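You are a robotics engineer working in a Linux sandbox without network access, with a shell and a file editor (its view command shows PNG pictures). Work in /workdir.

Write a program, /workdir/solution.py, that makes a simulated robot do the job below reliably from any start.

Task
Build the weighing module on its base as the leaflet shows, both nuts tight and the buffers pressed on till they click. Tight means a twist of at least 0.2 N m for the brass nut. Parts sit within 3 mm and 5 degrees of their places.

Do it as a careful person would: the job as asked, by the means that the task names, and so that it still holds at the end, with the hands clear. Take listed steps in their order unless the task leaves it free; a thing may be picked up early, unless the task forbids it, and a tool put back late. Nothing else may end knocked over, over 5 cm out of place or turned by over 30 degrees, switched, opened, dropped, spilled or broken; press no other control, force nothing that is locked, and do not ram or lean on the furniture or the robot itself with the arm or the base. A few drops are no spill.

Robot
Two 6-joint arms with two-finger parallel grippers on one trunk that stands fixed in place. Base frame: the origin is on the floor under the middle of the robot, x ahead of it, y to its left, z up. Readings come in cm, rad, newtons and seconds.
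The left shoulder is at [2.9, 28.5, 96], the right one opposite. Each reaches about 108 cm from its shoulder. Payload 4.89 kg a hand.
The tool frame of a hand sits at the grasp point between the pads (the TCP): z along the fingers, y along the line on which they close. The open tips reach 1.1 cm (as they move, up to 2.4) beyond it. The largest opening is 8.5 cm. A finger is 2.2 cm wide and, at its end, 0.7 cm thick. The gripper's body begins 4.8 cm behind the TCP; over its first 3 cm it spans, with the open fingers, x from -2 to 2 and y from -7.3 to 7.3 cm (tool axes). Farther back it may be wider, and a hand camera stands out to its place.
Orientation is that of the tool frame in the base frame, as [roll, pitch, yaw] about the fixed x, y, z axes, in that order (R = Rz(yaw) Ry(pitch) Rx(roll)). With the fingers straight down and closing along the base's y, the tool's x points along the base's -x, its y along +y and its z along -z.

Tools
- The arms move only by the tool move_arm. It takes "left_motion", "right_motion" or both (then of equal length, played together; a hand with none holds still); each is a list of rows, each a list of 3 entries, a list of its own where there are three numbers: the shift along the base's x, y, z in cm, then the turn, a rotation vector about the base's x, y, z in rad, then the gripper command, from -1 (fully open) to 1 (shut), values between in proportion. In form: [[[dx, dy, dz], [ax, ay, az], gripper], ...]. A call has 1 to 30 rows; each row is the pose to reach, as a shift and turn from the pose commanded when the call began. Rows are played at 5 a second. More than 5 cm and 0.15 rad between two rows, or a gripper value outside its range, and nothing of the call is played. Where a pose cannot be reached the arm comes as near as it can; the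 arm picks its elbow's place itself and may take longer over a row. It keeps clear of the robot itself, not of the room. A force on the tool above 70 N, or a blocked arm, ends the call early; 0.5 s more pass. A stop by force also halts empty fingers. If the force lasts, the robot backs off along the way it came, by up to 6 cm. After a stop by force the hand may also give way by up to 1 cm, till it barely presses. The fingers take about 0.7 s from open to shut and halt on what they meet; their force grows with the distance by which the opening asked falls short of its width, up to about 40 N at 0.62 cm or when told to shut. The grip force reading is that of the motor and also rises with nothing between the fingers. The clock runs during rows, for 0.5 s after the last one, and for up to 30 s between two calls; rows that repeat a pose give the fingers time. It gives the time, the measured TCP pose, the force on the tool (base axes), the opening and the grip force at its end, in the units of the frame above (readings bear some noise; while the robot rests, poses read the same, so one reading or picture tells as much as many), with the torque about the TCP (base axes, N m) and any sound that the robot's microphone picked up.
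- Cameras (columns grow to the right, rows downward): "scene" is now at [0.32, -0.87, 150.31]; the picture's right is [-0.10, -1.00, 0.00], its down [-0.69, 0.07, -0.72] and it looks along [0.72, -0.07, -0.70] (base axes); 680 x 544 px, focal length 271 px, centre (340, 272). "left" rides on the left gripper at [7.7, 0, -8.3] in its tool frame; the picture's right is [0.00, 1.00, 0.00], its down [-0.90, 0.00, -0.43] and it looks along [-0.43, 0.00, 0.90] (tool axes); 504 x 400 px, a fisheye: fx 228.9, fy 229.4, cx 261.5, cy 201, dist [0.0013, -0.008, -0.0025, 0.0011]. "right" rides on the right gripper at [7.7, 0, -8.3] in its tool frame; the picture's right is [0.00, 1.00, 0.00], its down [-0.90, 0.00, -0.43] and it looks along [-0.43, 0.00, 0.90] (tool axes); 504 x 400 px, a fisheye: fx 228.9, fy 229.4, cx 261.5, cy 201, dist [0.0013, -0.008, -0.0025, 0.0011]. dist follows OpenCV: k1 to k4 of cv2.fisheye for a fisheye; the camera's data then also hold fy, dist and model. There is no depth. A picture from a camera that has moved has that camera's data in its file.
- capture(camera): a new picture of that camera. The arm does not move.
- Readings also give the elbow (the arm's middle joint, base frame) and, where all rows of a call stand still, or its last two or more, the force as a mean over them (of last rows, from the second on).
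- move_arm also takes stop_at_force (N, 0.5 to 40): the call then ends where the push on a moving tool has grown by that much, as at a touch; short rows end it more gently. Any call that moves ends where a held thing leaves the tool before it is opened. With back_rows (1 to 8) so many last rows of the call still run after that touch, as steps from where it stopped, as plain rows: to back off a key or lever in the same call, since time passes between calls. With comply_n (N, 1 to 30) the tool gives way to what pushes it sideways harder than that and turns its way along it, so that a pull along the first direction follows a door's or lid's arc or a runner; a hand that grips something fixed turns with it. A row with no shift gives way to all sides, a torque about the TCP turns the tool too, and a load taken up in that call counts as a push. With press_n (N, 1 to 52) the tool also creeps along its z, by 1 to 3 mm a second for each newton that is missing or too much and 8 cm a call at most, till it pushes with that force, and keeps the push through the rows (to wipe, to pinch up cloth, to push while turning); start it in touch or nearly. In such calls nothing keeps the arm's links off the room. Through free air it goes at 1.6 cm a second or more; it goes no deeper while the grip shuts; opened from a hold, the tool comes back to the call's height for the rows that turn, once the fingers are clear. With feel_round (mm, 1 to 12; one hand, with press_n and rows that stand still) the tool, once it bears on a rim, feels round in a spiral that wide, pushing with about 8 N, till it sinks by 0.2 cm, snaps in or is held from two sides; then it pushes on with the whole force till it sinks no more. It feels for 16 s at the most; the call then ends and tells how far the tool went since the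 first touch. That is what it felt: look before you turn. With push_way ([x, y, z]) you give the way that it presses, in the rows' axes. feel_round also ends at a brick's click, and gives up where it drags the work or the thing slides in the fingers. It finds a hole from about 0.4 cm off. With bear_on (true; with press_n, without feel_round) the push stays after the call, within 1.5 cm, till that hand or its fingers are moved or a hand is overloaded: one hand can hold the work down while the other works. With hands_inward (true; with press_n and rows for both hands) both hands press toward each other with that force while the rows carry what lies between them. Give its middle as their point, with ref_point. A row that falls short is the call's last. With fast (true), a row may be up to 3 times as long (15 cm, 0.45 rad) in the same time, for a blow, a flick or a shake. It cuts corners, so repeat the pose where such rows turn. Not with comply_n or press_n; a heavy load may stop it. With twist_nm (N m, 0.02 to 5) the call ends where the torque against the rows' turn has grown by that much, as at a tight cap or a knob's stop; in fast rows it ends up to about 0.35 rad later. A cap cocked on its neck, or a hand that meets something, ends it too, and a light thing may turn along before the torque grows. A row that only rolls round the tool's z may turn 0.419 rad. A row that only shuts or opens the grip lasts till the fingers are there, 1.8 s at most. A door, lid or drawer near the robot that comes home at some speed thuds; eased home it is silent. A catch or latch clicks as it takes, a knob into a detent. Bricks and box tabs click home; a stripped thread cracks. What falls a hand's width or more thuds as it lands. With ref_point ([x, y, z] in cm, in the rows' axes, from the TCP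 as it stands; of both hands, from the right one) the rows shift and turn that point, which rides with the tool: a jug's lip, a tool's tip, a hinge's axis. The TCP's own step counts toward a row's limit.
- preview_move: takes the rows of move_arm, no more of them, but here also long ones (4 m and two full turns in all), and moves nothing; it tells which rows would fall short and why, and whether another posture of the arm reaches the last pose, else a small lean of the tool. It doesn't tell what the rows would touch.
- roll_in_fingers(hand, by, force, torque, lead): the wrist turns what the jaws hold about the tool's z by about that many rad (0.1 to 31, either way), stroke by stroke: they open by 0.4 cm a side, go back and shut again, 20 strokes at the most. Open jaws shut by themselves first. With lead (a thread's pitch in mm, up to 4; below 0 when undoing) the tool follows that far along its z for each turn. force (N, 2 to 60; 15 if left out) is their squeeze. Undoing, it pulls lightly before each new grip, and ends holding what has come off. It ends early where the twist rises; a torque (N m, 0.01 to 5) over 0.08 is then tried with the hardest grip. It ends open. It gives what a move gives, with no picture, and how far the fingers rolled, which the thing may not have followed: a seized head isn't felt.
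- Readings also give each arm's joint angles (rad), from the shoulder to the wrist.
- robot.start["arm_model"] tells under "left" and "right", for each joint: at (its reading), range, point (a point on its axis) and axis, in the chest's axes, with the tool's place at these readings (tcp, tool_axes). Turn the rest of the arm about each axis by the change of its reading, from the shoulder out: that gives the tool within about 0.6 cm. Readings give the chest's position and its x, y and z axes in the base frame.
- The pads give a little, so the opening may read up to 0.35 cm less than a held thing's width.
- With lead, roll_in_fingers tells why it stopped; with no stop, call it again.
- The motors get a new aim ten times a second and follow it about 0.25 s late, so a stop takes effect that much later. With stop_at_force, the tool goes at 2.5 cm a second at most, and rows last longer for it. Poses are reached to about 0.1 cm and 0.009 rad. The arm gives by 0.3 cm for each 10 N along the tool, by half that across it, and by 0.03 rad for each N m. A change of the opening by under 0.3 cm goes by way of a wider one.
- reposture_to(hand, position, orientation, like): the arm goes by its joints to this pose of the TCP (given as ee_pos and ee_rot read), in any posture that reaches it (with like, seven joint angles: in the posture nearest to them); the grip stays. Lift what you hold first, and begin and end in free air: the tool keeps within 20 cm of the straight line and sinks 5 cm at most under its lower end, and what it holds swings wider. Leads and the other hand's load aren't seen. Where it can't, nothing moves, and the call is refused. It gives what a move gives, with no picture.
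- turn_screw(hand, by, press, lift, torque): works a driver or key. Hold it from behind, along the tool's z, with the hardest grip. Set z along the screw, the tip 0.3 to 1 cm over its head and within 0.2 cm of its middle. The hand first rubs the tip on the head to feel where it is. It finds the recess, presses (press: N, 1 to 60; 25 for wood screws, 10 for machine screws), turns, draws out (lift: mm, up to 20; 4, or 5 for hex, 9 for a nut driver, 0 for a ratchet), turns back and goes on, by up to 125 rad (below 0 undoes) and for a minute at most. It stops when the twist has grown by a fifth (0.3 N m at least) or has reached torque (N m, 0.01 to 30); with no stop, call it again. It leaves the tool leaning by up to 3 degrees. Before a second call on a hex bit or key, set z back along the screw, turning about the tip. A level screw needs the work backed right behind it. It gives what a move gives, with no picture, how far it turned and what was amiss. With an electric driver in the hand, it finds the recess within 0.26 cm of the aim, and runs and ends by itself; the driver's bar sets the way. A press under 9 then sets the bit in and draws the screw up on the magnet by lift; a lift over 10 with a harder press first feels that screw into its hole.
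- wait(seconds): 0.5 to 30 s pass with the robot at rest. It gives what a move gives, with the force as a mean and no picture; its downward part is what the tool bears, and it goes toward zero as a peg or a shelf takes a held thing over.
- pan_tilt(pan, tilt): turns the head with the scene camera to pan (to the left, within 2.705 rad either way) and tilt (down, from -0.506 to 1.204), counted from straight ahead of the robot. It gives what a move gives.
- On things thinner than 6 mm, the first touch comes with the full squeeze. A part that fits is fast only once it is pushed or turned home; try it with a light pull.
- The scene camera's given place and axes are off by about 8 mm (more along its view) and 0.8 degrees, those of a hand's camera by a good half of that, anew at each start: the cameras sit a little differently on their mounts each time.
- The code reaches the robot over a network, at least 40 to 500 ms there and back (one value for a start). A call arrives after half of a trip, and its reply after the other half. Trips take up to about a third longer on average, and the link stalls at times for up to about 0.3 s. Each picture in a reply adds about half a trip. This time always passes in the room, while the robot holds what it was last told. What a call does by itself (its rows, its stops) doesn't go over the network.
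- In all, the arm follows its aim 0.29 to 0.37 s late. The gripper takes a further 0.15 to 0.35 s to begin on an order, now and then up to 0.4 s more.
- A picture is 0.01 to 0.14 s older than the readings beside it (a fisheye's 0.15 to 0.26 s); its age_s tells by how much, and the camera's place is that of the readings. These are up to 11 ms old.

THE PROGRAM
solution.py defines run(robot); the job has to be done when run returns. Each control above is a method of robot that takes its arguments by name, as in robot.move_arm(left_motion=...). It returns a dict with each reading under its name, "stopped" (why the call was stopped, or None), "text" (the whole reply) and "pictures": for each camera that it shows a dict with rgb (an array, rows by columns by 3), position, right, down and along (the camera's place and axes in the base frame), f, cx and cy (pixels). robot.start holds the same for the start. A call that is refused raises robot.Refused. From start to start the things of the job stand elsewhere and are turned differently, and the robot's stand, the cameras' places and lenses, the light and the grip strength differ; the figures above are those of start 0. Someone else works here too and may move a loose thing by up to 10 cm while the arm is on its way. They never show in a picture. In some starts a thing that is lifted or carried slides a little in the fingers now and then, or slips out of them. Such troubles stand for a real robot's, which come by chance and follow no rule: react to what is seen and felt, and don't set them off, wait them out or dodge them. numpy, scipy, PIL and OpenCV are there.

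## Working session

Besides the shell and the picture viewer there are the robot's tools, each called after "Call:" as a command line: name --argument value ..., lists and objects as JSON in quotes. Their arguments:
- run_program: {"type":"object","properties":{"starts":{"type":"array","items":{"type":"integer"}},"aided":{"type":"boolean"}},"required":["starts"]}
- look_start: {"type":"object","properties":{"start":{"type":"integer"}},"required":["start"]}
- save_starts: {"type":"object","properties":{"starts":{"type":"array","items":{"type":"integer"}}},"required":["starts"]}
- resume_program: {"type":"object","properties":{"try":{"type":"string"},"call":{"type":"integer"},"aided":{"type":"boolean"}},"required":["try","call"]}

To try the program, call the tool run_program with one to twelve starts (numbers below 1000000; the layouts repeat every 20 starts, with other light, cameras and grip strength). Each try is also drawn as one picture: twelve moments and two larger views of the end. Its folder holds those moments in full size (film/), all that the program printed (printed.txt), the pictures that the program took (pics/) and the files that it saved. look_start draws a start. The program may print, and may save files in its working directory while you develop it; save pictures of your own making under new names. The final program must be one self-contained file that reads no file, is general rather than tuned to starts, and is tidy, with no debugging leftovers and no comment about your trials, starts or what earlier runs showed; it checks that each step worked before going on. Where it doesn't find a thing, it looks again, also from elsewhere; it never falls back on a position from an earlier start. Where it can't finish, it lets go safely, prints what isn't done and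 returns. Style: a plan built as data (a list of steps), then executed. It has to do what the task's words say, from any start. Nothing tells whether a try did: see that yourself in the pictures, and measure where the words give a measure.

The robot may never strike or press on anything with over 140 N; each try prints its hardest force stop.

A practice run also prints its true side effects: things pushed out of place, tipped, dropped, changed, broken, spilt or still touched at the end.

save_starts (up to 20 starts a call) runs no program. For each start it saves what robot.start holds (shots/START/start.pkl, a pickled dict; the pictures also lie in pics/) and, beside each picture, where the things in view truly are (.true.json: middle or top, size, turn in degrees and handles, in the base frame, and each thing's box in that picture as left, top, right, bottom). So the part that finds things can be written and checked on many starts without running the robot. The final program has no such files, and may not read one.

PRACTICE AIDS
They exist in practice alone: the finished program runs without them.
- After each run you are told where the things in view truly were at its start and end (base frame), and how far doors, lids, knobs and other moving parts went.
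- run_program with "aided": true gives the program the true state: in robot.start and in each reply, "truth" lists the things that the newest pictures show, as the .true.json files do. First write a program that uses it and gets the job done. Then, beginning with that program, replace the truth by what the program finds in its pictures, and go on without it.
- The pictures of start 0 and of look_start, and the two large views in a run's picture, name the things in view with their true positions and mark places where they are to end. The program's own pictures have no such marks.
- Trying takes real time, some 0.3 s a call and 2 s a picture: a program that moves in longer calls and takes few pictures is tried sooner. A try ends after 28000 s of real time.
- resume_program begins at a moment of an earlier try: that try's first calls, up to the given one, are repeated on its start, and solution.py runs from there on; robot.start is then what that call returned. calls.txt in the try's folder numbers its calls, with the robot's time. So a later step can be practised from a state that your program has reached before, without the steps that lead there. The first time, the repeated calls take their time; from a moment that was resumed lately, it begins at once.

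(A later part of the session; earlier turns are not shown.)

```bash
cd /workdir; cat dev/p5_bench.py dev/p6_plan.py
```

```text
# ----------------------------------------------------------------------------
# What stands on the bench, and where the gripper has room
# ----------------------------------------------------------------------------

WORK_AREA = (58.0, 112.0, -72.0, 34.0)     # the stretch in front of the robot that is searched
USUAL_BENCH_HEIGHT = 74.0                  # a first guess; the base's edges give the true one


def surface_points(shape, step=0.8):
    """Points all over the sides and underside of a shape's solids."""
    boxes = shape.boxes + [(np.array([x - r, y - r, z0]), np.array([x + r, y + r, z1])) for x, y, z0, z1, r, _ in shape.rounds]
    clouds = []
    for low, high in boxes:
        spans = [np.linspace(a, b, max(2, math.ceil((b - a) / step) + 1)) for a, b in zip(low, high)]
        cloud = np.stack(np.meshgrid(*spans, indexing="ij"), -1).reshape(-1, 3)
        clouds.append(cloud[((cloud == low) | (cloud == high)).sum(1) >= 2])
    return np.vstack(clouds)


HAND_BODY = surface_points(
    Shape().box(-2, 2, -7.3, 7.3, -7.8, -4.8).box(-3.8, 3.8, -6.5, 6.5, -12, -7.8).box(-4, 4, -4, 4, -18, -12)
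    .box(-5.5, 5.5, -5.5, 5.5, -30, -18).box(3, 9.7, -2.2, 2.2, -12, -7), 1.3)


@functools.lru_cache(None)
def finger_points(opening):
    return surface_points(finger_shape(opening), 0.6)


@functools.lru_cache(None)
def part_points(kind):
    return surface_points(kind.shape)


class Bench:
    MAP_STEP = 0.5
    MAP_AREA = (45.0, 130.0, -95.0, 50.0)

    def __init__(self):
        self.z = USUAL_BENCH_HEIGHT
        self.loose, self.built = [], {}
        self.to_edge = self.to_tall = None

    @property
    def module(self):
        return list(self.built.values())

    def points(self):
        return grid_points(*WORK_AREA, self.z, 1.0).reshape(-1, 3)

    def map_out(self, views):
        """Find the bench's edge, and whatever stands on it that is none of the parts."""
        points = grid_points(*self.MAP_AREA, self.z, self.MAP_STEP)
        bare, other = np.zeros(points.shape[:2], bool), np.zeros(points.shape[:2], bool)
        for view in views:
            shown = view.shows(points.reshape(-1, 3), self.module + self.loose).reshape(bare.shape)
            shown &= np.linalg.norm(points - view.pose[:3, 3], axis=2) < 62
            tint = sample(view.tint("bench"), view.pixels(points))
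            bare |= shown & (tint > 0.5)
            other |= shown & (tint < 0.5)
        _, labels = cv2.connectedComponents(cv2.morphologyEx(np.uint8(bare), cv2.MORPH_OPEN, np.ones((3, 3))))
        top = labels == 1 + np.bincount(labels.ravel())[1:].argmax()
        hull = cv2.fillConvexPoly(np.zeros(bare.shape, np.uint8), cv2.convexHull(cv2.findNonZero(np.uint8(top))), 1)
        self.to_edge = cv2.distanceTransform(hull, cv2.DIST_L2, 5) * self.MAP_STEP
        tall = cv2.morphologyEx(np.uint8(other & ~bare & (self.to_edge > 1.5)), cv2.MORPH_OPEN, np.ones((5, 5)))
        _, labels, stats, _ = cv2.connectedComponentsWithStats(tall)
        tall = (labels > 0) & (stats[labels, cv2.CC_STAT_AREA] * self.MAP_STEP ** 2 > 220)
        self.to_tall = cv2.distanceTransform(np.uint8(~tall), cv2.DIST_L2, 5) * self.MAP_STEP

    def look_up(self, chart, points):
        cells = np.rint((np.atleast_2d(points)[:, :2] - self.MAP_AREA[::2]) / self.MAP_STEP).astype(int)
        cells = np.clip(cells, 0, np.array(chart.shape) - 1)
        return chart[cells[:, 0], cells[:, 1]]

    def is_free(self, points, margin, but=()):
        """Whether the points keep `margin` from all that stands on the bench."""
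        if self.to_tall is not None:
            leaning_back = 0.2 * (points[:, 2] - self.z)
            if (self.look_up(self.to_tall, points - leaning_back[:, None] * (1, 0, 0)) < margin + 0.5).any():
                return False
        for part in self.module + self.loose:
            if part in but:
                continue
            size, centre = norm(part.kind.high - part.kind.middle) + margin, part.centre
            near = points[(np.abs(points[:, :2] - centre[:2]) < size).all(1) & (points[:, 2] < centre[2] + size)]
            if len(near) and part.kind.shape.shelters(apply(inverse(part.pose), near), margin).any():
                return False
        return True

    def room(self, tool, opening, but=(), margins=(1.0, 0.5, 0.2)):
        """The first of the margins that the gripper keeps from everything; 0 if it keeps none."""
        fingers, body = apply(tool, finger_points(round(opening, 1))), apply(tool, HAND_BODY)
        if fingers[:, 2].min() < self.z + 0.02 or body[:, 2].min() < self.z + 0.8 or not self.is_free(body, 0.6):
            return 0.0
        return next((margin for margin in margins if self.is_free(fingers, margin, but)), 0.0)

    def add_sightings(self, view, region):
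        """Bring the list of loose parts up to date with a picture of that region."""
        seen = []
        for kind in LOOSE_KINDS:
            found = detect(view, kind, self.z, region, self.module)
            seen += [part for part in found if not any(covers(other, part.centre) for other in seen + self.module)]
        kept = [part for part in self.loose
                if not any(covers(new, part.centre) or covers(part, new.centre) for new in seen) and not self.is_gone(view, part)]
        self.loose = kept + seen
        return seen

    def is_gone(self, view, part):
        """Whether the picture shows bare bench where the part was."""
        points = part.centre + np.array([[0, 0, 0], [0.5, 0, 0], [-0.5, 0, 0], [0, 0.5, 0], [0, -0.5, 0]])
        return view.shows(points).all() and sample(view.tint("bench"), view.pixels(points)).mean() > 0.6


def covers(part, point):
    local = apply(inverse(part.pose), point)
    if part.kind is PAN or part.kind is CARRIER:
        local[2] = 0.2
    return bool(part.kind.shape.shelters(local[None] * (1, 1, 0), 0.3)[0]) and distance(part.centre, point) < part.kind.radius + 1


def region_about(point, half):
    return point[0] - half, point[0] + half, point[1] - half, point[1] + half


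# ----------------------------------------------------------------------------
# The plan, in the leaflet's order
# ----------------------------------------------------------------------------


@dataclass(frozen=True)
class Step:
    name: str
    kind: Kind
    onto: str       # the part whose pins take this one
    place: tuple    # in that part's frame
    pins: float     # how far the pins stand above the place
    fixing: str     # "slip", "screw" or "click"


PLAN = [
    Step("lower spacer", SPACER, "base", (-6.1, 0, 1.4), 4.1, "slip"),
    Step("load cell", CELL, "base", (-1.9, 0, 2.4), 3.1, "slip"),
    Step("lower nut", NUT, "base", (-7.2, 0, 4.6), 0.9, "screw"),
    Step("upper spacer", SPACER, "load cell", (4.2, 0, 2.2), 2.9, "slip"),
    Step("carrier", CARRIER, "load cell", (5.3, 0, 3.2), 1.9, "slip"),
    Step("upper nut", NUT, "load cell", (5.3, 0, 4.2), 0.9, "screw"),
    *[Step(f"buffer {k + 1}", BUFFER, "carrier", (x, y, 1.0), 0.9, "click") for k, (x, y) in enumerate(CORNERS)],
    Step("pan", PAN, "carrier", (0, 0, 3.1), 1.0, "slip"),
]


class Trouble(Exception):
    """A try went wrong; the step may be tried again."""


# ----------------------------------------------------------------------------
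# Choosing grasps, places and ways
# ----------------------------------------------------------------------------

LEANS = [0] + [side * lean for lean in (0.05, 0.1, 0.2, 0.3, 0.42, 0.55, 0.7) for side in (1, -1)]
APPROACH = 5.0    # how far back along the fingers the hand waits and looks before a grasp
HOVER = 0.8       # how far above its pins a part waits while the hand looks at it


@dataclass(eq=False)
class Grasp:
    part: Part
    held: np.ndarray    # the part's pose in the tool frame
    width: float
    opening: float
    cost: float

    @property
    def tool(self):
        return self.part.pose @ inverse(self.held)


def backed_off(tool, length):
    return tool @ frame((0, 0, -length))


def ways_to_hold(part):
    """Every grip of the part, with the camera on either side and the fingers at every lean."""
    for grip in part.kind.grips:
        for yaw in (grip.yaw, grip.yaw + math.pi):
            for lean in LEANS:
                sine = math.sin(lean)
                tips = flat(grip.x, grip.y, grip.z, yaw) @ tool_pose((1.1 * sine, 0, 1.1 * abs(sine)), 0, lean)
                held = inverse(backed_off(tips, tip_reach(grip.width)))
                yield Grasp(part, held, grip.width, grip.width, grip.cost + 4 * abs(lean))


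def has_room(bench, grasp):
    """Whether the open fingers can come down round the part; sets the opening and adds to the cost."""
    for play, cost in ((1.8, 0.0), (1.1, 0.4)):
        room = min(bench.room(backed_off(grasp.tool, back), grasp.width + play, [grasp.part]) for back in (0, 2.5, APPROACH))
        if room:
            grasp.opening, grasp.cost = grasp.width + play, grasp.cost + cost + 1 - room
            return True
    return False


def best_grasp(bench, arm, part, suits=lambda grasp: True):
    """The cheapest grasp that the arm reaches, that has room and that suits; None if there is none."""
    grasps = [grasp for grasp in ways_to_hold(part)
              if arm.reaches(grasp.tool) and arm.reaches(shifted(backed_off(grasp.tool, APPROACH), dz=1))]
    for grasp in grasps:
        grasp.cost += 0.15 * abs(arm.roll(grasp.tool))
    best = None
    for grasp in sorted(grasps, key=lambda grasp: grasp.cost):
        if best and grasp.cost > best.cost:
            break
        if has_room(bench, grasp) and (not best or grasp.cost < best.cost) and suits(grasp):
            best = grasp
    return best


def place_of(bench, step):
    return bench.built[step.onto].pose @ frame(step.place)


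def seat_for(bench, arm, step, held, width):
    """The pose in which a part, so held, is best set on its place; None if the hand cannot do that."""
    lean = math.acos(np.clip(-held[2, 2], -1, 1))
    if lean > {"slip": 0.45, "click": 0.35, "screw": 0.07}[step.fixing]:
        return None
    seats = [place_of(bench, step) @ flat(0, 0, 0, yaw) for yaw in np.arange(0, 2 * math.pi - 0.01, step.kind.period or math.pi / 10)]
    roll = 2.2 if step.fixing == "screw" else 0.0
    for seat in sorted(seats, key=lambda seat: abs(arm.roll(seat @ inverse(held)) - roll)):
        tool = seat @ inverse(held)
        if (arm.reaches(tool) and arm.reaches(shifted(tool, dz=step.pins + HOVER), 0.3)
                and bench.room(tool, width + 1.0, margins=(0.03,))):
            return seat
    return None


def direct_grasp(bench, arm, part, step):
    """A grasp with which the part can go straight to its place."""
    return best_grasp(bench, arm, part, lambda grasp: seat_for(bench, arm, step, grasp.held, grasp.width) is not None)


def free_spot(bench, arm, fitter, step, width):
    """Where `arm` can put down the part that it holds, so that `fitter` can take it straight to its place."""
    kind, held = arm.held.kind, arm.held.pose
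    here, goal = apply(arm.aim @ held, kind.middle), place_of(bench, step)[:3, 3]
    spots = grid_points(*WORK_AREA, bench.z, 2.5).reshape(-1, 3)
    spots = [spot for spot in spots[bench.look_up(bench.to_edge, spots) > kind.high[1] + 2.5]
             if fitter.slack(tool_pose(spot + (0, 0, APPROACH + 3))) > 1.5]
    spots.sort(key=lambda spot: distance(spot, here) + 0.5 * distance(spot, goal))
    yaws = sorted(np.arange(0, 2 * math.pi - 0.01, math.pi / 8), key=lambda yaw: abs(arm.roll(flat(*goal, yaw) @ inverse(held))))

    def has_space(pose, margin):
        points, tool = apply(pose, part_points(kind)), pose @ inverse(held)
        return (arm.reaches(tool) and arm.reaches(shifted(backed_off(tool, APPROACH), dz=1))
                and bench.look_up(bench.to_edge, points).min() > 2 and bench.is_free(points, margin)
                and all(bench.room(backed_off(tool, back), width + 1.4) >= 0.5 for back in (0, 2.5, APPROACH)))

    for margin in (2.5, 1.2):
        poses = (flat(*spot, yaw) for spot in spots if bench.is_free(spot[None], min(kind.high[1], 1.5) + margin) for yaw in yaws)
        for pose in itertools.islice((pose for pose in poses if has_space(pose, margin)), 60):
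            if direct_grasp(bench, fitter, Part(kind, pose), step):
                return pose
    return None


def is_clear(bench, arm, tool, margin):
    """Whether the hand, and what it holds, can be at that pose."""
    if not arm.reaches(tool, 0.1) or not bench.room(tool, arm.opening, margins=(margin,)):
        return False
    if arm.held is None:
        return True
    points = apply(tool @ arm.held.pose, part_points(arm.held.kind))
    return points[:, 2].min() > bench.z + margin and bench.is_free(points, margin)


def way_to(bench, arm, goal):
    """Poses that lead the hand up, across and down to the goal, no higher than it needs."""
    start = arm.aim
    top = max(start[2, 3], goal[2, 3])
    for margin in (1.5, 0.6):
        for rise in (0, 1, 2, 3.5, 5, 7, 10, 14):
            up, over = (arm.within_reach(shifted(pose, dz=top + rise - pose[2, 3]), 0.2) for pose in (start, goal))
            across = [arm.within_reach(pose, 0.2) for pose in arm.path(up, over, step=3.0)]
            near_end = 2 * margin + 1
            if all(is_clear(bench, arm, pose, margin if min(norm(pose[:3, 3] - end[:3, 3]) for end in (start, goal)) > near_end else 0.3)
                   for pose in arm.path(up, *across, step=1.5)):
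                return [up, *across, goal]
    return None


def viewpoint(arm, target, away, yaw=0.0, lean=0.0):
    """A tool pose from which the hand's camera sees the target, clear of the fingers."""
    pose = tool_pose((0, 0, 0), yaw, lean)
    eye, sight = (pose @ arm.camera.mount)[:3, 3], pose[:3, :3] @ (-0.25, 0, 0.968)
    return arm.within_reach(shifted(pose, *(np.array(target) - away * sight - eye)))
```

```bash
cd /workdir; cat dev/p7_job.py dev/p8_run.py; cat dev/build.py dev/devtail.py dev/lib.py dev/log.sh dev/e5.py
```

```text
# ----------------------------------------------------------------------------
# The job
# ----------------------------------------------------------------------------

TIGHT = 0.3      # N m with which the nuts are done up
PITCH = 1.0      # mm
SEATED = 0.18    # a part that stops higher above its place than this is not home


class Job:
    def __init__(self, robot):
        self.robot, self.bench = robot, Bench()
        self.left, self.right = Arm(robot, "left"), Arm(robot, "right")

    # -- moving and looking

    def travel(self, arm, goal):
        way = way_to(self.bench, arm, goal)
        if way is None:
            raise Trouble("no clear way for the hand")
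        if not arm.move(*way, step=3.0 if arm.held else Arm.ROW_SHIFT):
            raise Trouble(f"the hand was stopped on its way: {arm.reply['stopped']}")

    def park(self, arm):
        """Take the hand back to its own side, high above the bench's front."""
        goal = tool_pose((WORK_AREA[0] - 6, arm.shoulder[1] * 1.1, self.bench.z + 26))
        if norm(arm.aim[:3, 3] - goal[:3, 3]) > 1:
            self.travel(arm, goal)

    def take_turn(self, arm):
        self.park(self.left if arm is self.right else self.right)

    def look(self, arm):
        picture = self.robot.capture(camera=arm.name)["pictures"][arm.name]
        arm.camera.note_mount(picture, arm.pose)
        return View(picture, arm.camera, arm.opening, self.bench.points())

    def look_from(self, arm, pose):
        self.travel(arm, pose)
        return self.look(arm)

    # -- getting to know the bench

    def survey(self):
        """Pictures of the whole work area from above, each with the region that it shows well."""
        x0, x1, y0, y1 = WORK_AREA
        shots = []
        for arm, stops in ((self.left, (0.68, 0.86)), (self.right, (0.56, 0.38, 0.2))):
            self.take_turn(arm)
            for share in stops:
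                y = y0 + share * (y1 - y0)
                view = self.look_from(arm, viewpoint(arm, ((x0 + x1) / 2 - 4, y, self.bench.z), 34))
                shots.append((view, (x0, x1, max(y - 24, y0), min(y + 24, y1))))
        return shots

    def find_base(self, shots):
        found = []
        for view, region in shots:
            for pose in candidates(view, BASE, np.eye(4), self.bench.z, region, ()):
                pose = fit_standing([view], BASE, pose)
                score, share = agreement(view, BASE, pose)
                ways = [pose, pose @ flat(0, 0, 0, math.pi)]
                brass = [sample(view.tint("brass"), view.pixels(apply(way, grid_points(2.4, 4, -0.8, 0.8, 2, 0.2)))).mean() for way in ways]
                if score > 0.4 and share > 0.5 and max(brass) > 0.1:
                    found.append(Part(BASE, ways[int(np.argmax(brass))], score * share))
        if not found:
            raise Trouble("the base is not to be seen")
        self.bench.built["base"] = max(found, key=lambda part: part.score)

    def feel_height(self):
        """Touch the base's plate with the shut fingers, to learn how high it and the bench are."""
        arm, base = self.right, self.bench.built["base"]
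        spot = min((apply(base.pose, (0, y, PLATE)) for y in (-4, 4)), key=lambda spot: distance(spot, arm.shoulder))
        touch = backed_off(tool_pose(spot), tip_reach(0))
        self.travel(arm, shifted(touch, dz=6))
        arm.work_fingers(0)
        arm.move(shifted(touch, dz=2))
        touched = not arm.play(arm.path(arm.aim, shifted(touch, dz=-1.5), step=0.12), stop_at_force=3)
        error = arm.pose[2, 3] - touch[2, 3]
        arm.move(shifted(touch, dz=6))
        arm.work_fingers(FULL_OPENING)
        if not touched:
            raise Trouble("the base's plate was not felt")
        base.pose = shifted(base.pose, dz=error)
        self.bench.z = base.pose[2, 3]

    def circle_base(self, arm, angles):
        middle = apply(self.bench.built["base"].pose, (0, 0, PLATE))
        self.take_turn(arm)
        return [self.look_from(arm, viewpoint(arm, middle, 21, yaw, lean)) for yaw, lean in angles]

    def calibrate(self, views, slack):
        """Find where a hand's camera truly sits from its pictures of the base, whose place may be off by `slack`."""
        base, camera = self.bench.built["base"], views[0].camera
        first, correction = base.pose, camera.correction

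        def arrange(x):
            camera.correction = correction @ frame(x[:3], x[3:6])
            return shifted(first, *x[6:9]) @ flat(0, 0, 0, x[9])

        spread = np.r_[0.5, 0.5, 0.5, 0.015, 0.015, 0.015, slack, 0.05 * slack[0]] + 1e-5
        base.pose = fit(views, BASE, arrange, spread, ((14, True), (10, True)) + COARSE + FINE[2:], self.bench.loose)
        self.bench.z = base.pose[2, 3]
        if np.median([agreement(view, BASE, base.pose, self.bench.loose)[0] for view in views]) < 0.6:
            camera.correction, base.pose = correction, first
            raise Trouble("the pictures of the base do not agree")

    def take_stock(self, shots):
        self.bench.loose = []
        for view, region in shots:
            self.bench.add_sightings(view, region)
        self.bench.map_out([view for view, _ in shots])

    def prepare(self):
        shots = self.survey()
        self.find_base(shots)
        self.take_stock(shots)
        views = self.circle_base(self.right, ((-2.2, 0), (-1.4, 0), (-0.7, 0.35), (0, 0), (0.7, 0.35), (1.6, 0), (2.4, -0.2)))
        self.calibrate(views, (1, 1, 1))
        self.feel_height()
        self.calibrate(views, (1, 1, 0))
        self.calibrate(self.circle_base(self.left, ((-1.6, 0.2), (-0.6, 0.3), (0.5, 0.2))), (0, 0, 0))
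        self.take_stock(shots)

    # -- fetching a part

    def choose(self, step):
        """The arm and the grasp for the step's next move, and whether that takes the part straight to its place."""
        parts = [part for part in self.bench.loose if part.kind is step.kind]
        options = [(self.right, direct_grasp(self.bench, self.right, part, step), True) for part in parts]
        if not any(grasp for _, grasp, _ in options):
            options = [(arm, best_grasp(self.bench, arm, part), False) for part in parts for arm in (self.right, self.left)]
        options = [option for option in options if option[1]]
        if not options:
            raise Trouble(f"no {step.kind.name} is to be had")
        return min(options, key=lambda option: option[1].cost)

    def sight(self, arm, part):
        """Look again at a loose part and at what is round it. Tells whether it is still about where it was."""
        bench, view = self.bench, self.look(arm)
        bench.loose.remove(part)
        others = bench.module + bench.loose
        before, pose = part.centre, fit_standing([view], part.kind, part.pose, others)
        score, share = agreement(view, part.kind, pose, others)
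        bench.add_sightings(view, region_about(before, 16))
        if score < 0.45 or share < 0.25:
            return False
        part.pose = pose
        bench.loose = [other for other in bench.loose if not covers(part, other.centre)] + [part]
        return distance(before, part.centre) < 1.5

    def close_in(self, arm, grasp):
        """Bring the open hand over the part and look. Tells whether the grasp still holds good."""
        self.take_turn(arm)
        self.travel(arm, viewpoint_over(self.bench, arm, grasp))
        arm.work_fingers(grasp.opening)
        return self.sight(arm, grasp.part) and arm.reaches(grasp.tool, 0.2) and has_room(self.bench, grasp)

    def pick(self, arm, grasp):
        """Come down round the part, see that it is there, take it and lift it. Tells whether that worked."""
        part, above = grasp.part, backed_off(grasp.tool, APPROACH)
        arm.work_fingers(grasp.opening)
        arm.move(above)
        if arm.move(backed_off(grasp.tool, 3.2), grasp.tool, step=0.4, stop_at_force=8) and self.sight(arm, part):
            off = inverse(arm.pose) @ grasp.tool
            if abs(off[0, 3]) < 0.3 and abs(off[1, 3]) < 0.45 and norm(turn_between(np.eye(4), off)) < 0.12:
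                arm.work_fingers(0)
                if -0.45 < arm.opening - grasp.width < 0.15 and arm.opening > 0.03:
                    self.bench.loose.remove(part)
                    arm.held, arm.width = Part(part.kind, shifted(grasp.held, off[0, 3], 0, off[2, 3])), grasp.width
                    if not arm.move(arm.within_reach(shifted(arm.aim, dz=2.0), 0.2), step=0.7):
                        raise Trouble(f"the {part.kind.name} slipped as it was lifted")
                    return True
                arm.work_fingers(max(grasp.opening, arm.opening + 1))
        arm.move(above, step=1.5)
        self.bench.add_sightings(self.look(arm), region_about(part.centre, 16))
        return False

    def measure_hold(self, arm):
        """Look at the part in the fingers and bring its pose there up to date."""
        view, held = self.look(arm), arm.held
        pivot = frame((0, 0, tip_reach(arm.width) - 0.8))

        def arrange(x):
            return view.tool @ pivot @ frame(x[:3], x[3:]) @ inverse(pivot) @ held.pose

        pose = fit([view], held.kind, arrange, (0.3, 0.03, 0.03, 0.003, 0.005, 0.01), COARSE)
        if agreement(view, held.kind, pose)[0] < 0.3:
            raise Trouble(f"the {held.kind.name} is not in the fingers as it should be")
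        held.pose = inverse(view.tool) @ pose
        return view

    def let_go(self, arm, back):
        """Open the fingers a little and draw them away; gives the part as it was left."""
        part = Part(arm.held.kind, arm.pose @ arm.held.pose)
        arm.work_fingers(arm.width + 1.2)
        arm.held = None
        arm.move(arm.within_reach(backed_off(arm.aim, back), 0.2), step=1.5)
        return part

    def put_down(self, arm, pose):
        self.travel(arm, arm.within_reach(shifted(pose, dz=2.0) @ inverse(arm.held.pose), 0.2))
        self.measure_hold(arm)
        tool = pose @ inverse(arm.held.pose)
        arm.play(arm.path(arm.aim, shifted(tool, dz=0.5), step=0.4) + arm.path(shifted(tool, dz=0.5), shifted(tool, dz=-0.15), step=0.1), stop_at_force=4)
        self.bench.loose.append(Part(self.let_go(arm, APPROACH).kind, pose))

    def fetch(self, step):
        """Get a part for the step into the right hand, if need be by way of a better spot."""
        for _ in range(8):
            arm, grasp, direct = self.choose(step)
            if not (self.close_in(arm, grasp) and self.pick(arm, grasp)):
                continue
            if direct:
                return
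            spot = free_spot(self.bench, arm, self.right, step, arm.width)
            if spot is None:
                raise Trouble(f"no free spot for the {step.kind.name}")
            self.put_down(arm, spot)
        raise Trouble(f"the {step.kind.name} could not be fetched")

    # -- fitting a part

    def line_up(self, step):
        """Hold the part just above its pins; gives the tool pose at which it is home."""
        arm = self.right
        seat = seat_for(self.bench, arm, step, arm.held.pose, arm.width)
        if seat is None:
            raise Trouble(f"the {step.kind.name} is held badly for its place")
        self.travel(arm, shifted(seat, dz=step.pins + HOVER) @ inverse(arm.held.pose))
        self.measure_hold(arm)
        if step.kind.period == 0:
            seat = seat @ flat(0, 0, 0, yaw_of(inverse(seat) @ arm.pose @ arm.held.pose))
        home = seat @ inverse(arm.held.pose)
        arm.move(shifted(home, dz=step.pins + HOVER - 0.3))
        return home

    def lower(self, home, pins, force):
        """Down along the pins until the part bears on something; gives how far above home that is."""
        arm, heights = self.right, [pins + 0.3, pins - 0.3, 0.3, -0.3]
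        rows = arm.path(arm.aim, shifted(home, dz=heights[0]))
        for start, end, step in zip(heights, heights[1:], (0.1, 0.3, 0.1)):
            rows += arm.path(shifted(home, dz=start), shifted(home, dz=end), step=step)
        arm.play(rows, stop_at_force=force)
        return arm.pose[2, 3] - home[2, 3]

    def ease_on(self, step, home, depth):
        """Slide the part down its pins to `depth` above home, feeling for the way where it catches."""
        arm = self.right
        gap = self.lower(home, step.pins, 6)
        for _ in range(3):
            if gap >= depth:
                arm.press(10, feel_round=3)
                gap = arm.pose[2, 3] - home[2, 3]
        if gap >= depth:
            arm.move(shifted(arm.aim, dz=step.pins + HOVER - gap), step=0.5)
            raise Trouble(f"the {step.kind.name} stopped {gap:.1f} cm above its place")

    def slip(self, step, home):
        self.ease_on(step, home, SEATED)

    def holds_fast(self):
        """Pull lightly at the part in the fingers."""
        arm = self.right
        start = arm.pose
        stuck = not arm.play(arm.path(start, shifted(start, dz=0.7), step=0.08), stop_at_force=6)
        return stuck and arm.pose[2, 3] - start[2, 3] < 0.25

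    def screw(self, step, home):
        arm = self.right
        self.ease_on(step, home, step.pins - 0.17)
        turn = arm.roll(arm.aim) + Arm.WRIST_LIMIT - 0.3
        arm.press(5, [arm.aim @ flat(0, 0, 0, angle) for angle in np.arange(0.25, turn, 0.25)], twist_nm=0.15)
        if not self.holds_fast():
            arm.move(shifted(home, dz=step.pins + HOVER), step=0.5)
            raise Trouble("the nut did not take its thread")
        for _ in range(4):
            stopped = arm.use("roll_in_fingers", by=31, lead=PITCH, torque=TIGHT)["stopped"]
            if stopped:
                break
        arm.grip = 1 - 2 * arm.opening / FULL_OPENING
        arm.work_fingers(0)
        arm.play([arm.aim @ flat(0, 0, 0, angle) for angle in np.arange(0.02, 0.5, 0.02)], twist_nm=TIGHT)

    def click(self, step, home):
        raise NotImplementedError

    def inspect(self, step, part):
        """Look at a part that has been fitted, and note where it truly sits."""
        arm, bench = self.right, self.bench
        others = bench.module + bench.loose
        views = [self.look(arm)]
        pose = fit_standing(views, part.kind, part.pose, others, COARSE[2:] + FINE[-1:], 0.3)
        part.pose = pose
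        bench.built[step.name] = part

    def do(self, step):
        self.fetch(step)
        home = self.line_up(step)
        seat = home @ self.right.held.pose
        getattr(self, step.fixing)(step, home)
        self.let_go(self.right, step.pins + 3)
        self.inspect(step, Part(step.kind, seat))


def viewpoint_over(bench, arm, grasp):
    """Back along the fingers from the grasp, as far as the hand needs with its present opening."""
    poses = [arm.within_reach(backed_off(grasp.tool, APPROACH + more), 0.2) for more in (0, 2, 4, 7)]
    return next((pose for pose in poses if is_clear(bench, arm, pose, 0.6)), poses[-1])


def run(robot):
    job = Job(robot)
    job.prepare()
    for step in PLAN:
        job.do(step)
import sys,glob,re
# build.py final | dev [exp.py] [checkpoint] [-q]
src=''.join(open(f).read() for f in sorted(glob.glob('/workdir/dev/p[0-9]_*.py')))
a=[x for x in sys.argv[1:] if x!='-q']
if a[0]=='dev':
    ck=a[2] if len(a)>2 else None
    src+=f"\nVERBOSE={'-q' not in sys.argv}\nRESUME={ck!r}\nCALL0={int(re.search(r'ck_(\d+)',ck).group(1)) if ck else 0}\n"+open('/workdir/dev/devtail.py').read()
    if len(a)>1 and a[1]!='-': src+=open(a[1]).read()
compile(src,'solution.py','exec')
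open('/workdir/solution.py','w').write(src)
print(len(src.splitlines()),'lines')

# ======================= development harness (not part of the final program)
import pickle, io, os, sys, time, traceback, json
np.set_printoptions(precision=3, suppress=True, linewidth=200)
_say = print
def print(*a, **k):
    k.pop('file', None)
    if LOGGING:
        with open('log.txt', 'a') as f: _say(*a, file=f, **k)
    if not LOGGING or not str(a[0]).startswith((' ', '==')): _say(*a, **k)
LOGGING = CALL0 is not None
_KINDS = {k.name: k for k in LOOSE_KINDS + (BASE,)}
class _Spy:
    def __init__(s, robot): s.r = robot; s.start = robot.start; s.Refused = robot.Refused; s.n = CALL0; s.pics = 0
    def __getattr__(s, name):
        f = getattr(s.r, name)
        def g(**kw):
            r = f(**kw); s.n += 1
            h = kw.get('hand') or ('left' if 'left_motion' in kw else 'right')
            if name == 'capture': s.pics += 1
            elif h + '_ee_pos' in r and VERBOSE:
                o = {k: v for k, v in kw.items() if 'motion' not in k}
                print(f"  [{s.n}] t={r['time']} {name} {h[0]} n={len(kw.get(h + '_motion', []))} {o or ''} p={r[h + '_ee_pos']} r={r[h + '_ee_rot']} F={r.get(h + '_mean force') or r[h + '_ft_force']} M={r[h + '_moment']} w={r[h + '_grip_width']} g={r[h + '_gripper_force']}", r['stopped'] or '',
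                      {k: v for k, v in r.items() if not k.startswith(('left', 'right', 'chest', 'head')) and k not in ('time', 'text', 'stopped', 'pictures', 'truth')} or '')
                if name != 'move_arm' or set(o) - {'stop_at_force'} or r['stopped'] or 'sound' in r['text'].lower(): print('     TEXT', ' | '.join(l for l in r['text'].split('\n') if not l.startswith(('left', 'right', 'chest', 'head', 'time'))))
            return r
        return g
class _P(pickle.Pickler):
    def persistent_id(s, o):
        if isinstance(o, Kind): return 'K' + o.name
        if isinstance(o, _Spy): return 'R'
        if isinstance(o, type) and o.__name__ in ('Job', 'Arm', 'Bench', 'Part', 'Camera', 'Grasp', 'Step'): return 'C' + o.__name__
class _U(pickle.Unpickler):
    robot = None
    def persistent_load(s, p): return _KINDS[p[1:]] if p[0] == 'K' else s.robot if p == 'R' else globals()[p[1:]]
def _save(o, fn):
    with open(fn, 'wb') as f: _P(f).dump(o)
def _load(fn, robot=None):
    u = _U(open(fn, 'rb')); u.robot = robot; return u.load()
def _d(p): return f"({p[0, 3]:.2f},{p[1, 3]:.2f},{p[2, 3]:.2f}) yaw {math.degrees(yaw_of(p)):.1f} tilt {math.degrees(tilt_of(p)):.1f}"
def _strip(job):
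    for a in (job.left, job.right): a.reply = {k: v for k, v in a.reply.items() if k != 'pictures'}
def _wrap(cls, name, before=None, after=None):
    if not hasattr(cls, name): return
    f = getattr(cls, name)
    def g(s, *a, **k):
        c = before(s, *a) if before else None
        try: r = f(s, *a, **k)
        except Trouble as e:
            if not getattr(e, 'shown', 0): print(f'!! Trouble in {name} at call {s.robot.n}: {e}'); e.shown = 1
            raise
        if after: after(s, r, c, *a)
        return r
    setattr(cls, name, g)
def _ck(s, label):
    _strip(s); _save(s, f'ck_{s.robot.n}.pkl'); print(f'== {label} (checkpoint {s.robot.n})')
def _after_look(s, v, c, arm):
    _strip(s); pic = dict(v.lens); pic['rgb'] = cv2.imencode('.png', np.ascontiguousarray(pic['rgb']))[1]
    _save((pic, arm.name, s, sys._getframe(2).f_code.co_name), f'look_{s.robot.n}.pkl')
    if VERBOSE: print(f'  [{s.robot.n}] look {arm.name} for {sys._getframe(2).f_code.co_name}')
def _stock(s, *a):
    print('  loose:', '; '.join(f'{p.kind.name.split()[-1]} ({p.centre[0]:.1f},{p.centre[1]:.1f}) {math.degrees(yaw_of(p.pose)):.0f} s{p.score:.2f}' + (f' tilt {math.degrees(tilt_of(p.pose)):.0f}' if tilt_of(p.pose) > .1 else '') for p in s.bench.loose))
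_wrap(Job, 'look', None, _after_look)
_wrap(Job, 'do', lambda s, st: _ck(s, st.name))
_wrap(Job, 'line_up', lambda s, st: _ck(s, 'line_up ' + st.name), lambda s, r, c, st: None)
_wrap(Job, 'take_stock', None, _stock)
_wrap(Job, 'calibrate', None, lambda s, r, c, V, *a: print('  calibrated', V[0].camera.correction[:3, 3], turn_between(np.eye(4), V[0].camera.correction), 'base', _d(s.bench.built['base'].pose), 'mount', V[0].camera.mount[:3, 3], 'agree', [round(agreement(v, BASE, s.bench.built['base'].pose, s.bench.loose)[0], 2) for v in V]))
_wrap(Job, 'choose', None, lambda s, r, c, *a: print('  choose', r[0].name, 'direct' if r[2] else 'MOVE', r[1].part.kind.name, _d(r[1].part.pose), f'cost {r[1].cost:.2f} lean {math.acos(min(1, -r[1].tool[2, 2])):.2f} w {r[1].width} open {r[1].opening:.1f}'))
_wrap(Job, 'sight', None, lambda s, r, c, arm, p: print('  sight', r, _d(p.pose)))
_wrap(Job, 'pick', None, lambda s, r, c, arm, g: print('  pick', r, arm.opening))
_wrap(Job, 'measure_hold', lambda s, arm: arm.held.pose.copy(), lambda s, r, c, arm: print('  hold moved', (arm.held.pose[:3, 3] - c[:3, 3]), turn_between(c, arm.held.pose), 'agree %.2f %.2f' % agreement(r, arm.held.kind, r.tool @ arm.held.pose)))
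_wrap(Job, 'lower', None, lambda s, r, c, *a: print('  lower gap %.2f' % r))
_wrap(Job, 'inspect', None, lambda s, r, c, st, *a: print('  inspect', st.name, 'in base frame', _d(inverse(s.bench.built['base'].pose) @ s.bench.built[st.name].pose), 'world', _d(s.bench.built[st.name].pose)) if st.name in s.bench.built else None)
for _n in ('travel', 'pick', 'fetch', 'slip', 'screw', 'click', 'put_down', 'find_base'): _wrap(Job, _n)
_real_run = run
def run(robot):
    spy = _Spy(robot)
    try:
        if RESUME:
            job = _load(RESUME, spy)
            for a in (job.left, job.right):
                if a.name + '_ee_pos' in robot.start: a.reply = robot.start
            experiment(job)
        elif 'experiment' in globals():
            experiment(Job(spy))
        else:
            _real_run(spy)
    except Exception:
        print(traceback.format_exc(limit=-3))
    print('calls', spy.n, 'pictures', spy.pics, 'cpu', time.process_time())
import glob,pickle,json,time,sys
for _f in sorted(glob.glob('/workdir/dev/p[0-9]_*.py')): exec(compile(open(_f).read(),_f,'exec'))
np.set_printoptions(precision=3,suppress=True,linewidth=170)
BP=grid_points(62,104,-60,24,74,1.0).reshape(-1,3)
def tool_of(r,h): return frame(r[h+'_ee_pos'],Rotation.from_euler('xyz',r[h+'_ee_rot']).as_rotvec())
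def draw(view,parts,z=2,crop=True,pad=10):
    im=cv2.resize(np.clip(view.image*[130,150,140],0,255).astype(np.uint8)[:,:,::-1],None,fx=z,fy=z,interpolation=cv2.INTER_CUBIC); U=[]
    for p in parts:
        e=expected_edges(view,p.kind.shape,p.pose,()); U.append(e.pixels)
        for u in e.pixels: cv2.circle(im,(int((u[0]+.5)*z),int((u[1]+.5)*z)),1 if z>2 else 0,(0,255,255),-1)
    if crop and U and len(np.vstack(U)):
        U=np.vstack(U); lo=np.maximum(U.min(0)-pad,0)*z; hi=(U.max(0)+pad)*z; im=im[int(lo[1]):int(hi[1]),int(lo[0]):int(hi[0])]
    return im[::-1,::-1]
def sheet(ims,cols,fn='/workdir/v/z.png'):
    h=max(i.shape[0] for i in ims); w=max(i.shape[1] for i in ims)
    out=np.zeros((h*((len(ims)+cols-1)//cols),w*cols,3),np.uint8)
    for k,i in enumerate(ims): out[k//cols*h:k//cols*h+i.shape[0],k%cols*w:k%cols*w+i.shape[1]]=i if i.ndim==3 else i[...,None]
    cv2.imwrite(fn,out)
VERBOSE=False;RESUME=None;CALL0=None
_t=open('/workdir/dev/devtail.py').read(); exec(_t[:_t.index("_wrap(Job, 'look'")])
def load_look(run,n):
    fn=glob.glob(f'/workdir/runs/{run:03d}_*/look_{n}.pkl')[0]
    pic,name,job,why=_load(fn); pic['rgb']=cv2.imdecode(pic['rgb'],1); arm=getattr(job,name)
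    return View(pic,arm.camera,arm.opening,job.bench.points()),job,arm,why
def looks(run): return sorted(int(f.split('_')[-1][:-4]) for f in glob.glob(f'/workdir/runs/{run:03d}_*/look_*.pkl'))
#!/bin/bash
# log.sh run [pattern]
cat /workdir/runs/$(printf %03d $1)_*/log.txt | sed -E "s/move_arm //; s/; the commanded pose.*//; s/'stop_at_force'/saf/; s/the force on the tool changed by as much as was asked/FORCE/g; s/ \(right hand\)//g" | grep -E "${2:-.}" | cut -c1-${3:-300}
def experiment(job):
    st=PLAN[6]; arm=job.right; home=job.home
    def rep(l): print(l,(arm.pose[:3,3]-home[:3,3]).round(2),arm.opening,arm.reply.get('right_mean force') or arm.read('ft_force'),arm.read('moment'),(arm.reply['stopped'] or '')[-40:],[k for k in arm.reply if not k.startswith(('left','right','chest','head'))][4:])
    gap=job.lower(home,st.pins,5); rep('lower')
    job.look(arm)
    arm.press(8,feel_round=3); rep('feel')
    job.look(arm)
    for k in range(14):
        arm.play([shifted(arm.aim,dz=-0.15)]*3); rep('push')
        if arm.read('ft_force')[2]>40: break
    job.look(arm)
    print(arm.reply['text'][-300:])
    arm.aim=arm.pose; arm.play([arm.aim]*3); rep('relax')
    print('fast',job.holds_fast()); rep('pull')
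    job.let_go(arm,4); job.inspect(st,Part(BUFFER,place_of(job.bench,st)))
    _ck(job,'done')
```

```bash
cd /workdir; ls -la v | head -50; ls runs; cat dev/dims.py dev/c6.py dev/show.py dev/zoom.py; cat shots/7/pics/000_scene.true.json | head -c 3500
```

```text
total 4972
drwxr-xr-x 2 agent agent    4096 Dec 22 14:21 .
drwxr-xr-x 8 agent agent    4096 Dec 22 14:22 ..
-rw-r--r-- 1 agent agent 4080521 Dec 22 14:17 all_scene.png
-rw-r--r-- 1 agent agent  479524 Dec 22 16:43 z.png
-rw-r--r-- 1 agent agent  515859 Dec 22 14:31 z2.png
002_start2
003_start0
004_start0
005_start7
006_start7
007_start7
008_start7
009_start7
010_start7
011_start7
012_start7
013_start7
014_start7
015_start7
exec(open('/workdir/dev/lib.py').read())
def old_views(names,hand,corr):
    st=pickle.load(open('/workdir/shots/0/start.pkl','rb')); cam=Camera(st['pictures'][hand],tool_of(st,hand)); cam.correction=corr
    return [View(pickle.load(open(f'/workdir/runs/004_start0/{n}.pkl','rb'))['pictures'][hand],cam,8.5,BP) for n in names]
RC=frame([0.325,0.13,-0.43],[-0.001,0.007,-0.008]); LC=frame([0.019,-0.116,0.393],[-0.006,0.002,-0.008])
def fitdims(items,make,d0,sd,reaches=(3,2,1.5,1.5),zs=0.03,z=4,show=None,cols=4):
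    """items: (view,pose); every item has its own x,y,z,yaw"""
    names=list(d0); n=len(names); x=np.zeros(n+4*len(items)); spread=np.r_[[sd.get(k,0.2) for k in names],[1,1,zs,.1]*len(items)]
    D=lambda x:{k:d0[k]+x[i] for i,k in enumerate(names)}
    P=lambda x,i:shifted(items[i][1],*x[n+4*i:n+4*i+3])@flat(0,0,0,x[n+4*i+3])
    for reach in reaches:
        rows=[];res=[];W=[]
        for i,(v,_) in enumerate(items):
            sh=make(D(x)); pose=P(x,i); eye=apply(inverse(pose),v.pose[:3,3]); allp=sh.edges(eye)[0]
            e=expected_edges(v,sh,pose,()); idx=np.array([np.abs(allp-p).sum(1).argmin() for p in e.points])
            off,s=find_steps(v.image,e,reach,False); w=ramp(s,0.025,0.1)*~crowded(e); J=np.zeros((len(idx),len(x)))
            for j in list(range(n))+list(range(n+4*i,n+4*i+4)):
                y=x.copy(); y[j]+=1e-4; q=make(D(y)).edges(eye)[0]
                if len(q)!=len(allp): y[j]-=2e-4; q=make(D(y)).edges(eye)[0]
                J[:,j]=((v.pixels(apply(P(y,i),q[idx]))-e.pixels)*e.normals).sum(1)/(y[j]-x[j])
            rows.append(J);res.append(-off);W.append(w)
        J=np.vstack(rows);r=np.concatenate(res);w=np.concatenate(W);pr=np.diag(0.3**2*5/spread**2);st=np.zeros(len(x))
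        for k in(1,.5,.3,.3):
            T=(w/(1+((r+J@st)/(k*reach))**2))[:,None]*J; H=T.T@J+pr; st=-np.linalg.solve(H,T.T@r+pr@x)
        x=x+st
    err=np.sqrt(np.diag(np.linalg.inv(H)))*0.3*2
    print({k:f'{v:.3f}±{err[i]:.2f}' for i,(k,v) in enumerate(D(x).items())},'mad %.2f'%np.median(np.abs(r+J@st)[w>.5])); print(x[n:].reshape(-1,4).T)
    K=Kind('x','steel',make(D(x)),0,[])
    return [draw(items[i][0],[Part(K,P(x,i))],z=z) for i in (show or [])]
exec(open('/workdir/dev/dims.py').read())
print(looks(9),looks(14))
V=old_views(['cell%d'%k for k in range(6)],'left',LC); P=flat(74.1,14,74,math.radians(-130))
items=[(v,fit_standing([v],CELL,P)) for v in V]
for n in (73,76):
    try: v,job,arm,_=load_look(9,n)
    except: continue
    items.append((v,flat(74.38,6.76,74.02,math.radians(94.2))))
v,job,arm,_=load_look(9,87); items.append((v,flat(85.2,-9.02,76.42,math.radians(-89.7))))
def cell(d):
    s=Shape().loop(rectangle(d['hx'],d['hy']),2.2).box(-d['hx'],d['hx'],-d['hy'],d['hy'],0,2.2)
    s.circle(d['h1'],0,2.2,d['r']).circle(d['h2'],0,2.2,d['r'])
    s.round(d['dw'],0,2.2,3.6,PIN).round(d['st'],0,2.2,5.0,PIN)
    s.loop([(d['p0'],-d['py']),(d['p1'],-d['py']),(d['p1'],d['py']),(d['p0'],d['py'])],2.2+d['pz'])
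    return s
ims=fitdims(items,cell,dict(hx=6.7,hy=1.5,h1=-5.3,h2=-3.1,r=.35,dw=3.1,st=5.3,p0=-1.6,p1=1.6,py=1.25,pz=0.05),dict(hx=.03,hy=.03),reaches=(4,3,2,1.5,1.5),show=[0,1,3,5],z=3)
sheet(ims,2)
exec(open('/workdir/dev/lib.py').read())
# show.py run zoom cols n1 n2 ...   (whole pictures with the job's idea drawn in)
run,z,cols=int(sys.argv[1]),float(sys.argv[2]),int(sys.argv[3]); ims=[]
for n in sys.argv[4:]:
    raw=n.endswith('r'); n=int(n.rstrip('r'))
    v,job,arm,why=load_look(run,n); parts=job.bench.module+job.bench.loose
    if arm.held: parts=parts+[Part(arm.held.kind,v.tool@arm.held.pose)]
    im=draw(v,[] if raw else parts,z=z,crop=False).copy(); im=im[int(90*z):,int(40*z):int(464*z)].copy()
    cv2.putText(im,str(n),(5,18),0,0.6,(0,0,255),2); ims.append(im)
sheet(ims,cols)
exec(open('/workdir/dev/lib.py').read())
# zoom.py run zoom cols u0,v0,u1,v1 n1 n2r ...   (crop in picture pixels; r = raw)
run,z,cols=int(sys.argv[1]),int(sys.argv[2]),int(sys.argv[3]); u0,v0,u1,v1=map(int,sys.argv[4].split(',')); ims=[]
for n in sys.argv[5:]:
    raw=n.endswith('r'); n=int(n.rstrip('r'))
    v,job,arm,why=load_look(run,n); parts=job.bench.module+job.bench.loose
    if arm.held: parts=parts+[Part(arm.held.kind,v.tool@arm.held.pose)]
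    v.image=v.image**0.7
    im=draw(v,[] if raw else parts,z=z,crop=False)[::-1,::-1][v0*z:v1*z,u0*z:u1*z][::-1,::-1].copy()
    cv2.putText(im,str(n),(5,18),0,0.6,(0,0,255),2); ims.append(im)
sheet(ims,cols)
{"time_s": 0.0, "things": [{"name": "spacer block", "centre": [70.0, -30.5, 74.5], "size": [4.4, 3.0, 1.0], "yaw": 149.0, "tilt": 0, "foot_top_z": [74.0, 75.0], "box": [387, 277, 398, 288]}, {"name": "load cell", "centre": [74.5, 6.7, 76.5], "size": [13.4, 3.0, 5.1], "yaw": 94.0, "tilt": 0, "foot_top_z": [74.0, 79.1], "box": [278, 273, 314, 287]}, {"name": "spacer block", "centre": [68.7, -12.4, 74.5], "size": [4.4, 3.0, 1.0], "yaw": 1.0, "tilt": 0, "foot_top_z": [74.0, 75.0], "box": [342, 283, 351, 294]}, {"name": "pan carrier", "centre": [91.2, 9.5, 74.9], "size": [11.6, 10.8, 1.9], "yaw": -82.0, "tilt": 0, "foot_top_z": [74.0, 75.9], "box": [275, 243, 305, 265]}, {"name": "weighing pan", "centre": [86.8, -41.1, 75.0], "size": [14.0, 12.0, 2.0], "yaw": 95.0, "tilt": 0, "foot_top_z": [74.0, 76.0], "box": [387, 240, 428, 265]}, {"name": "brass nut", "centre": [96.1, -8.0, 74.8], "size": [2.7, 2.7, 1.6], "yaw": 147.0, "tilt": 0, "foot_top_z": [74.0, 75.6]}, {"name": "brass nut", "centre": [66.7, -41.1, 74.8], "size": [2.7, 2.7, 1.6], "yaw": 168.0, "tilt": 0, "foot_top_z": [74.0, 75.6], "box": [418, 282, 426, 289]}, {"name": "pan buffer", "centre": [68.0, -25.2, 75.5], "size": [1.8, 1.8, 3.1], "yaw": -111.0, "tilt": 0, "foot_top_z": [74.0, 77.1], "box": [378, 282, 383, 290]}, {"name": "pan buffer", "centre": [69.2, -17.3, 75.5], "size": [1.8, 1.8, 3.1], "yaw": -173.0, "tilt": 0, "foot_top_z": [74.0, 77.1], "box": [357, 281, 362, 289]}, {"name": "pan buffer", "centre": [90.2, -24.4, 75.5], "size": [1.8, 1.8, 3.1], "yaw": 154.0, "tilt": 0, "foot_top_z": [74.0, 77.1]},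 {"name": "pan buffer", "centre": [77.2, -43.3, 75.5], "size": [1.8, 1.8, 3.1], "yaw": -11.0, "tilt": 0, "foot_top_z": [74.0, 77.1]}, {"name": "module base", "centre": [85.2, -11.0, 76.7], "size": [21.0, 13.0, 5.5], "yaw": -90.0, "tilt": 0, "foot_top_z": [74.0, 79.5], "box": [313, 247, 366, 273]}, {"name": "white plug", "centre": [70.1, -65.0, 74.7], "size": [1.4, 1.4, 5.0], "yaw": -90.0, "tilt": 90, "foot_top_z": [74.0, 75.4]}, {"name": "yellow plug", "centre": [66.2, -70.0, 74.7], "size": [1.4, 1.4, 5.0], "yaw": -90.0, "tilt": 90, "foot_top_z": [74.0, 75.4], "box": [487, 280, 499, 285]}]}
```

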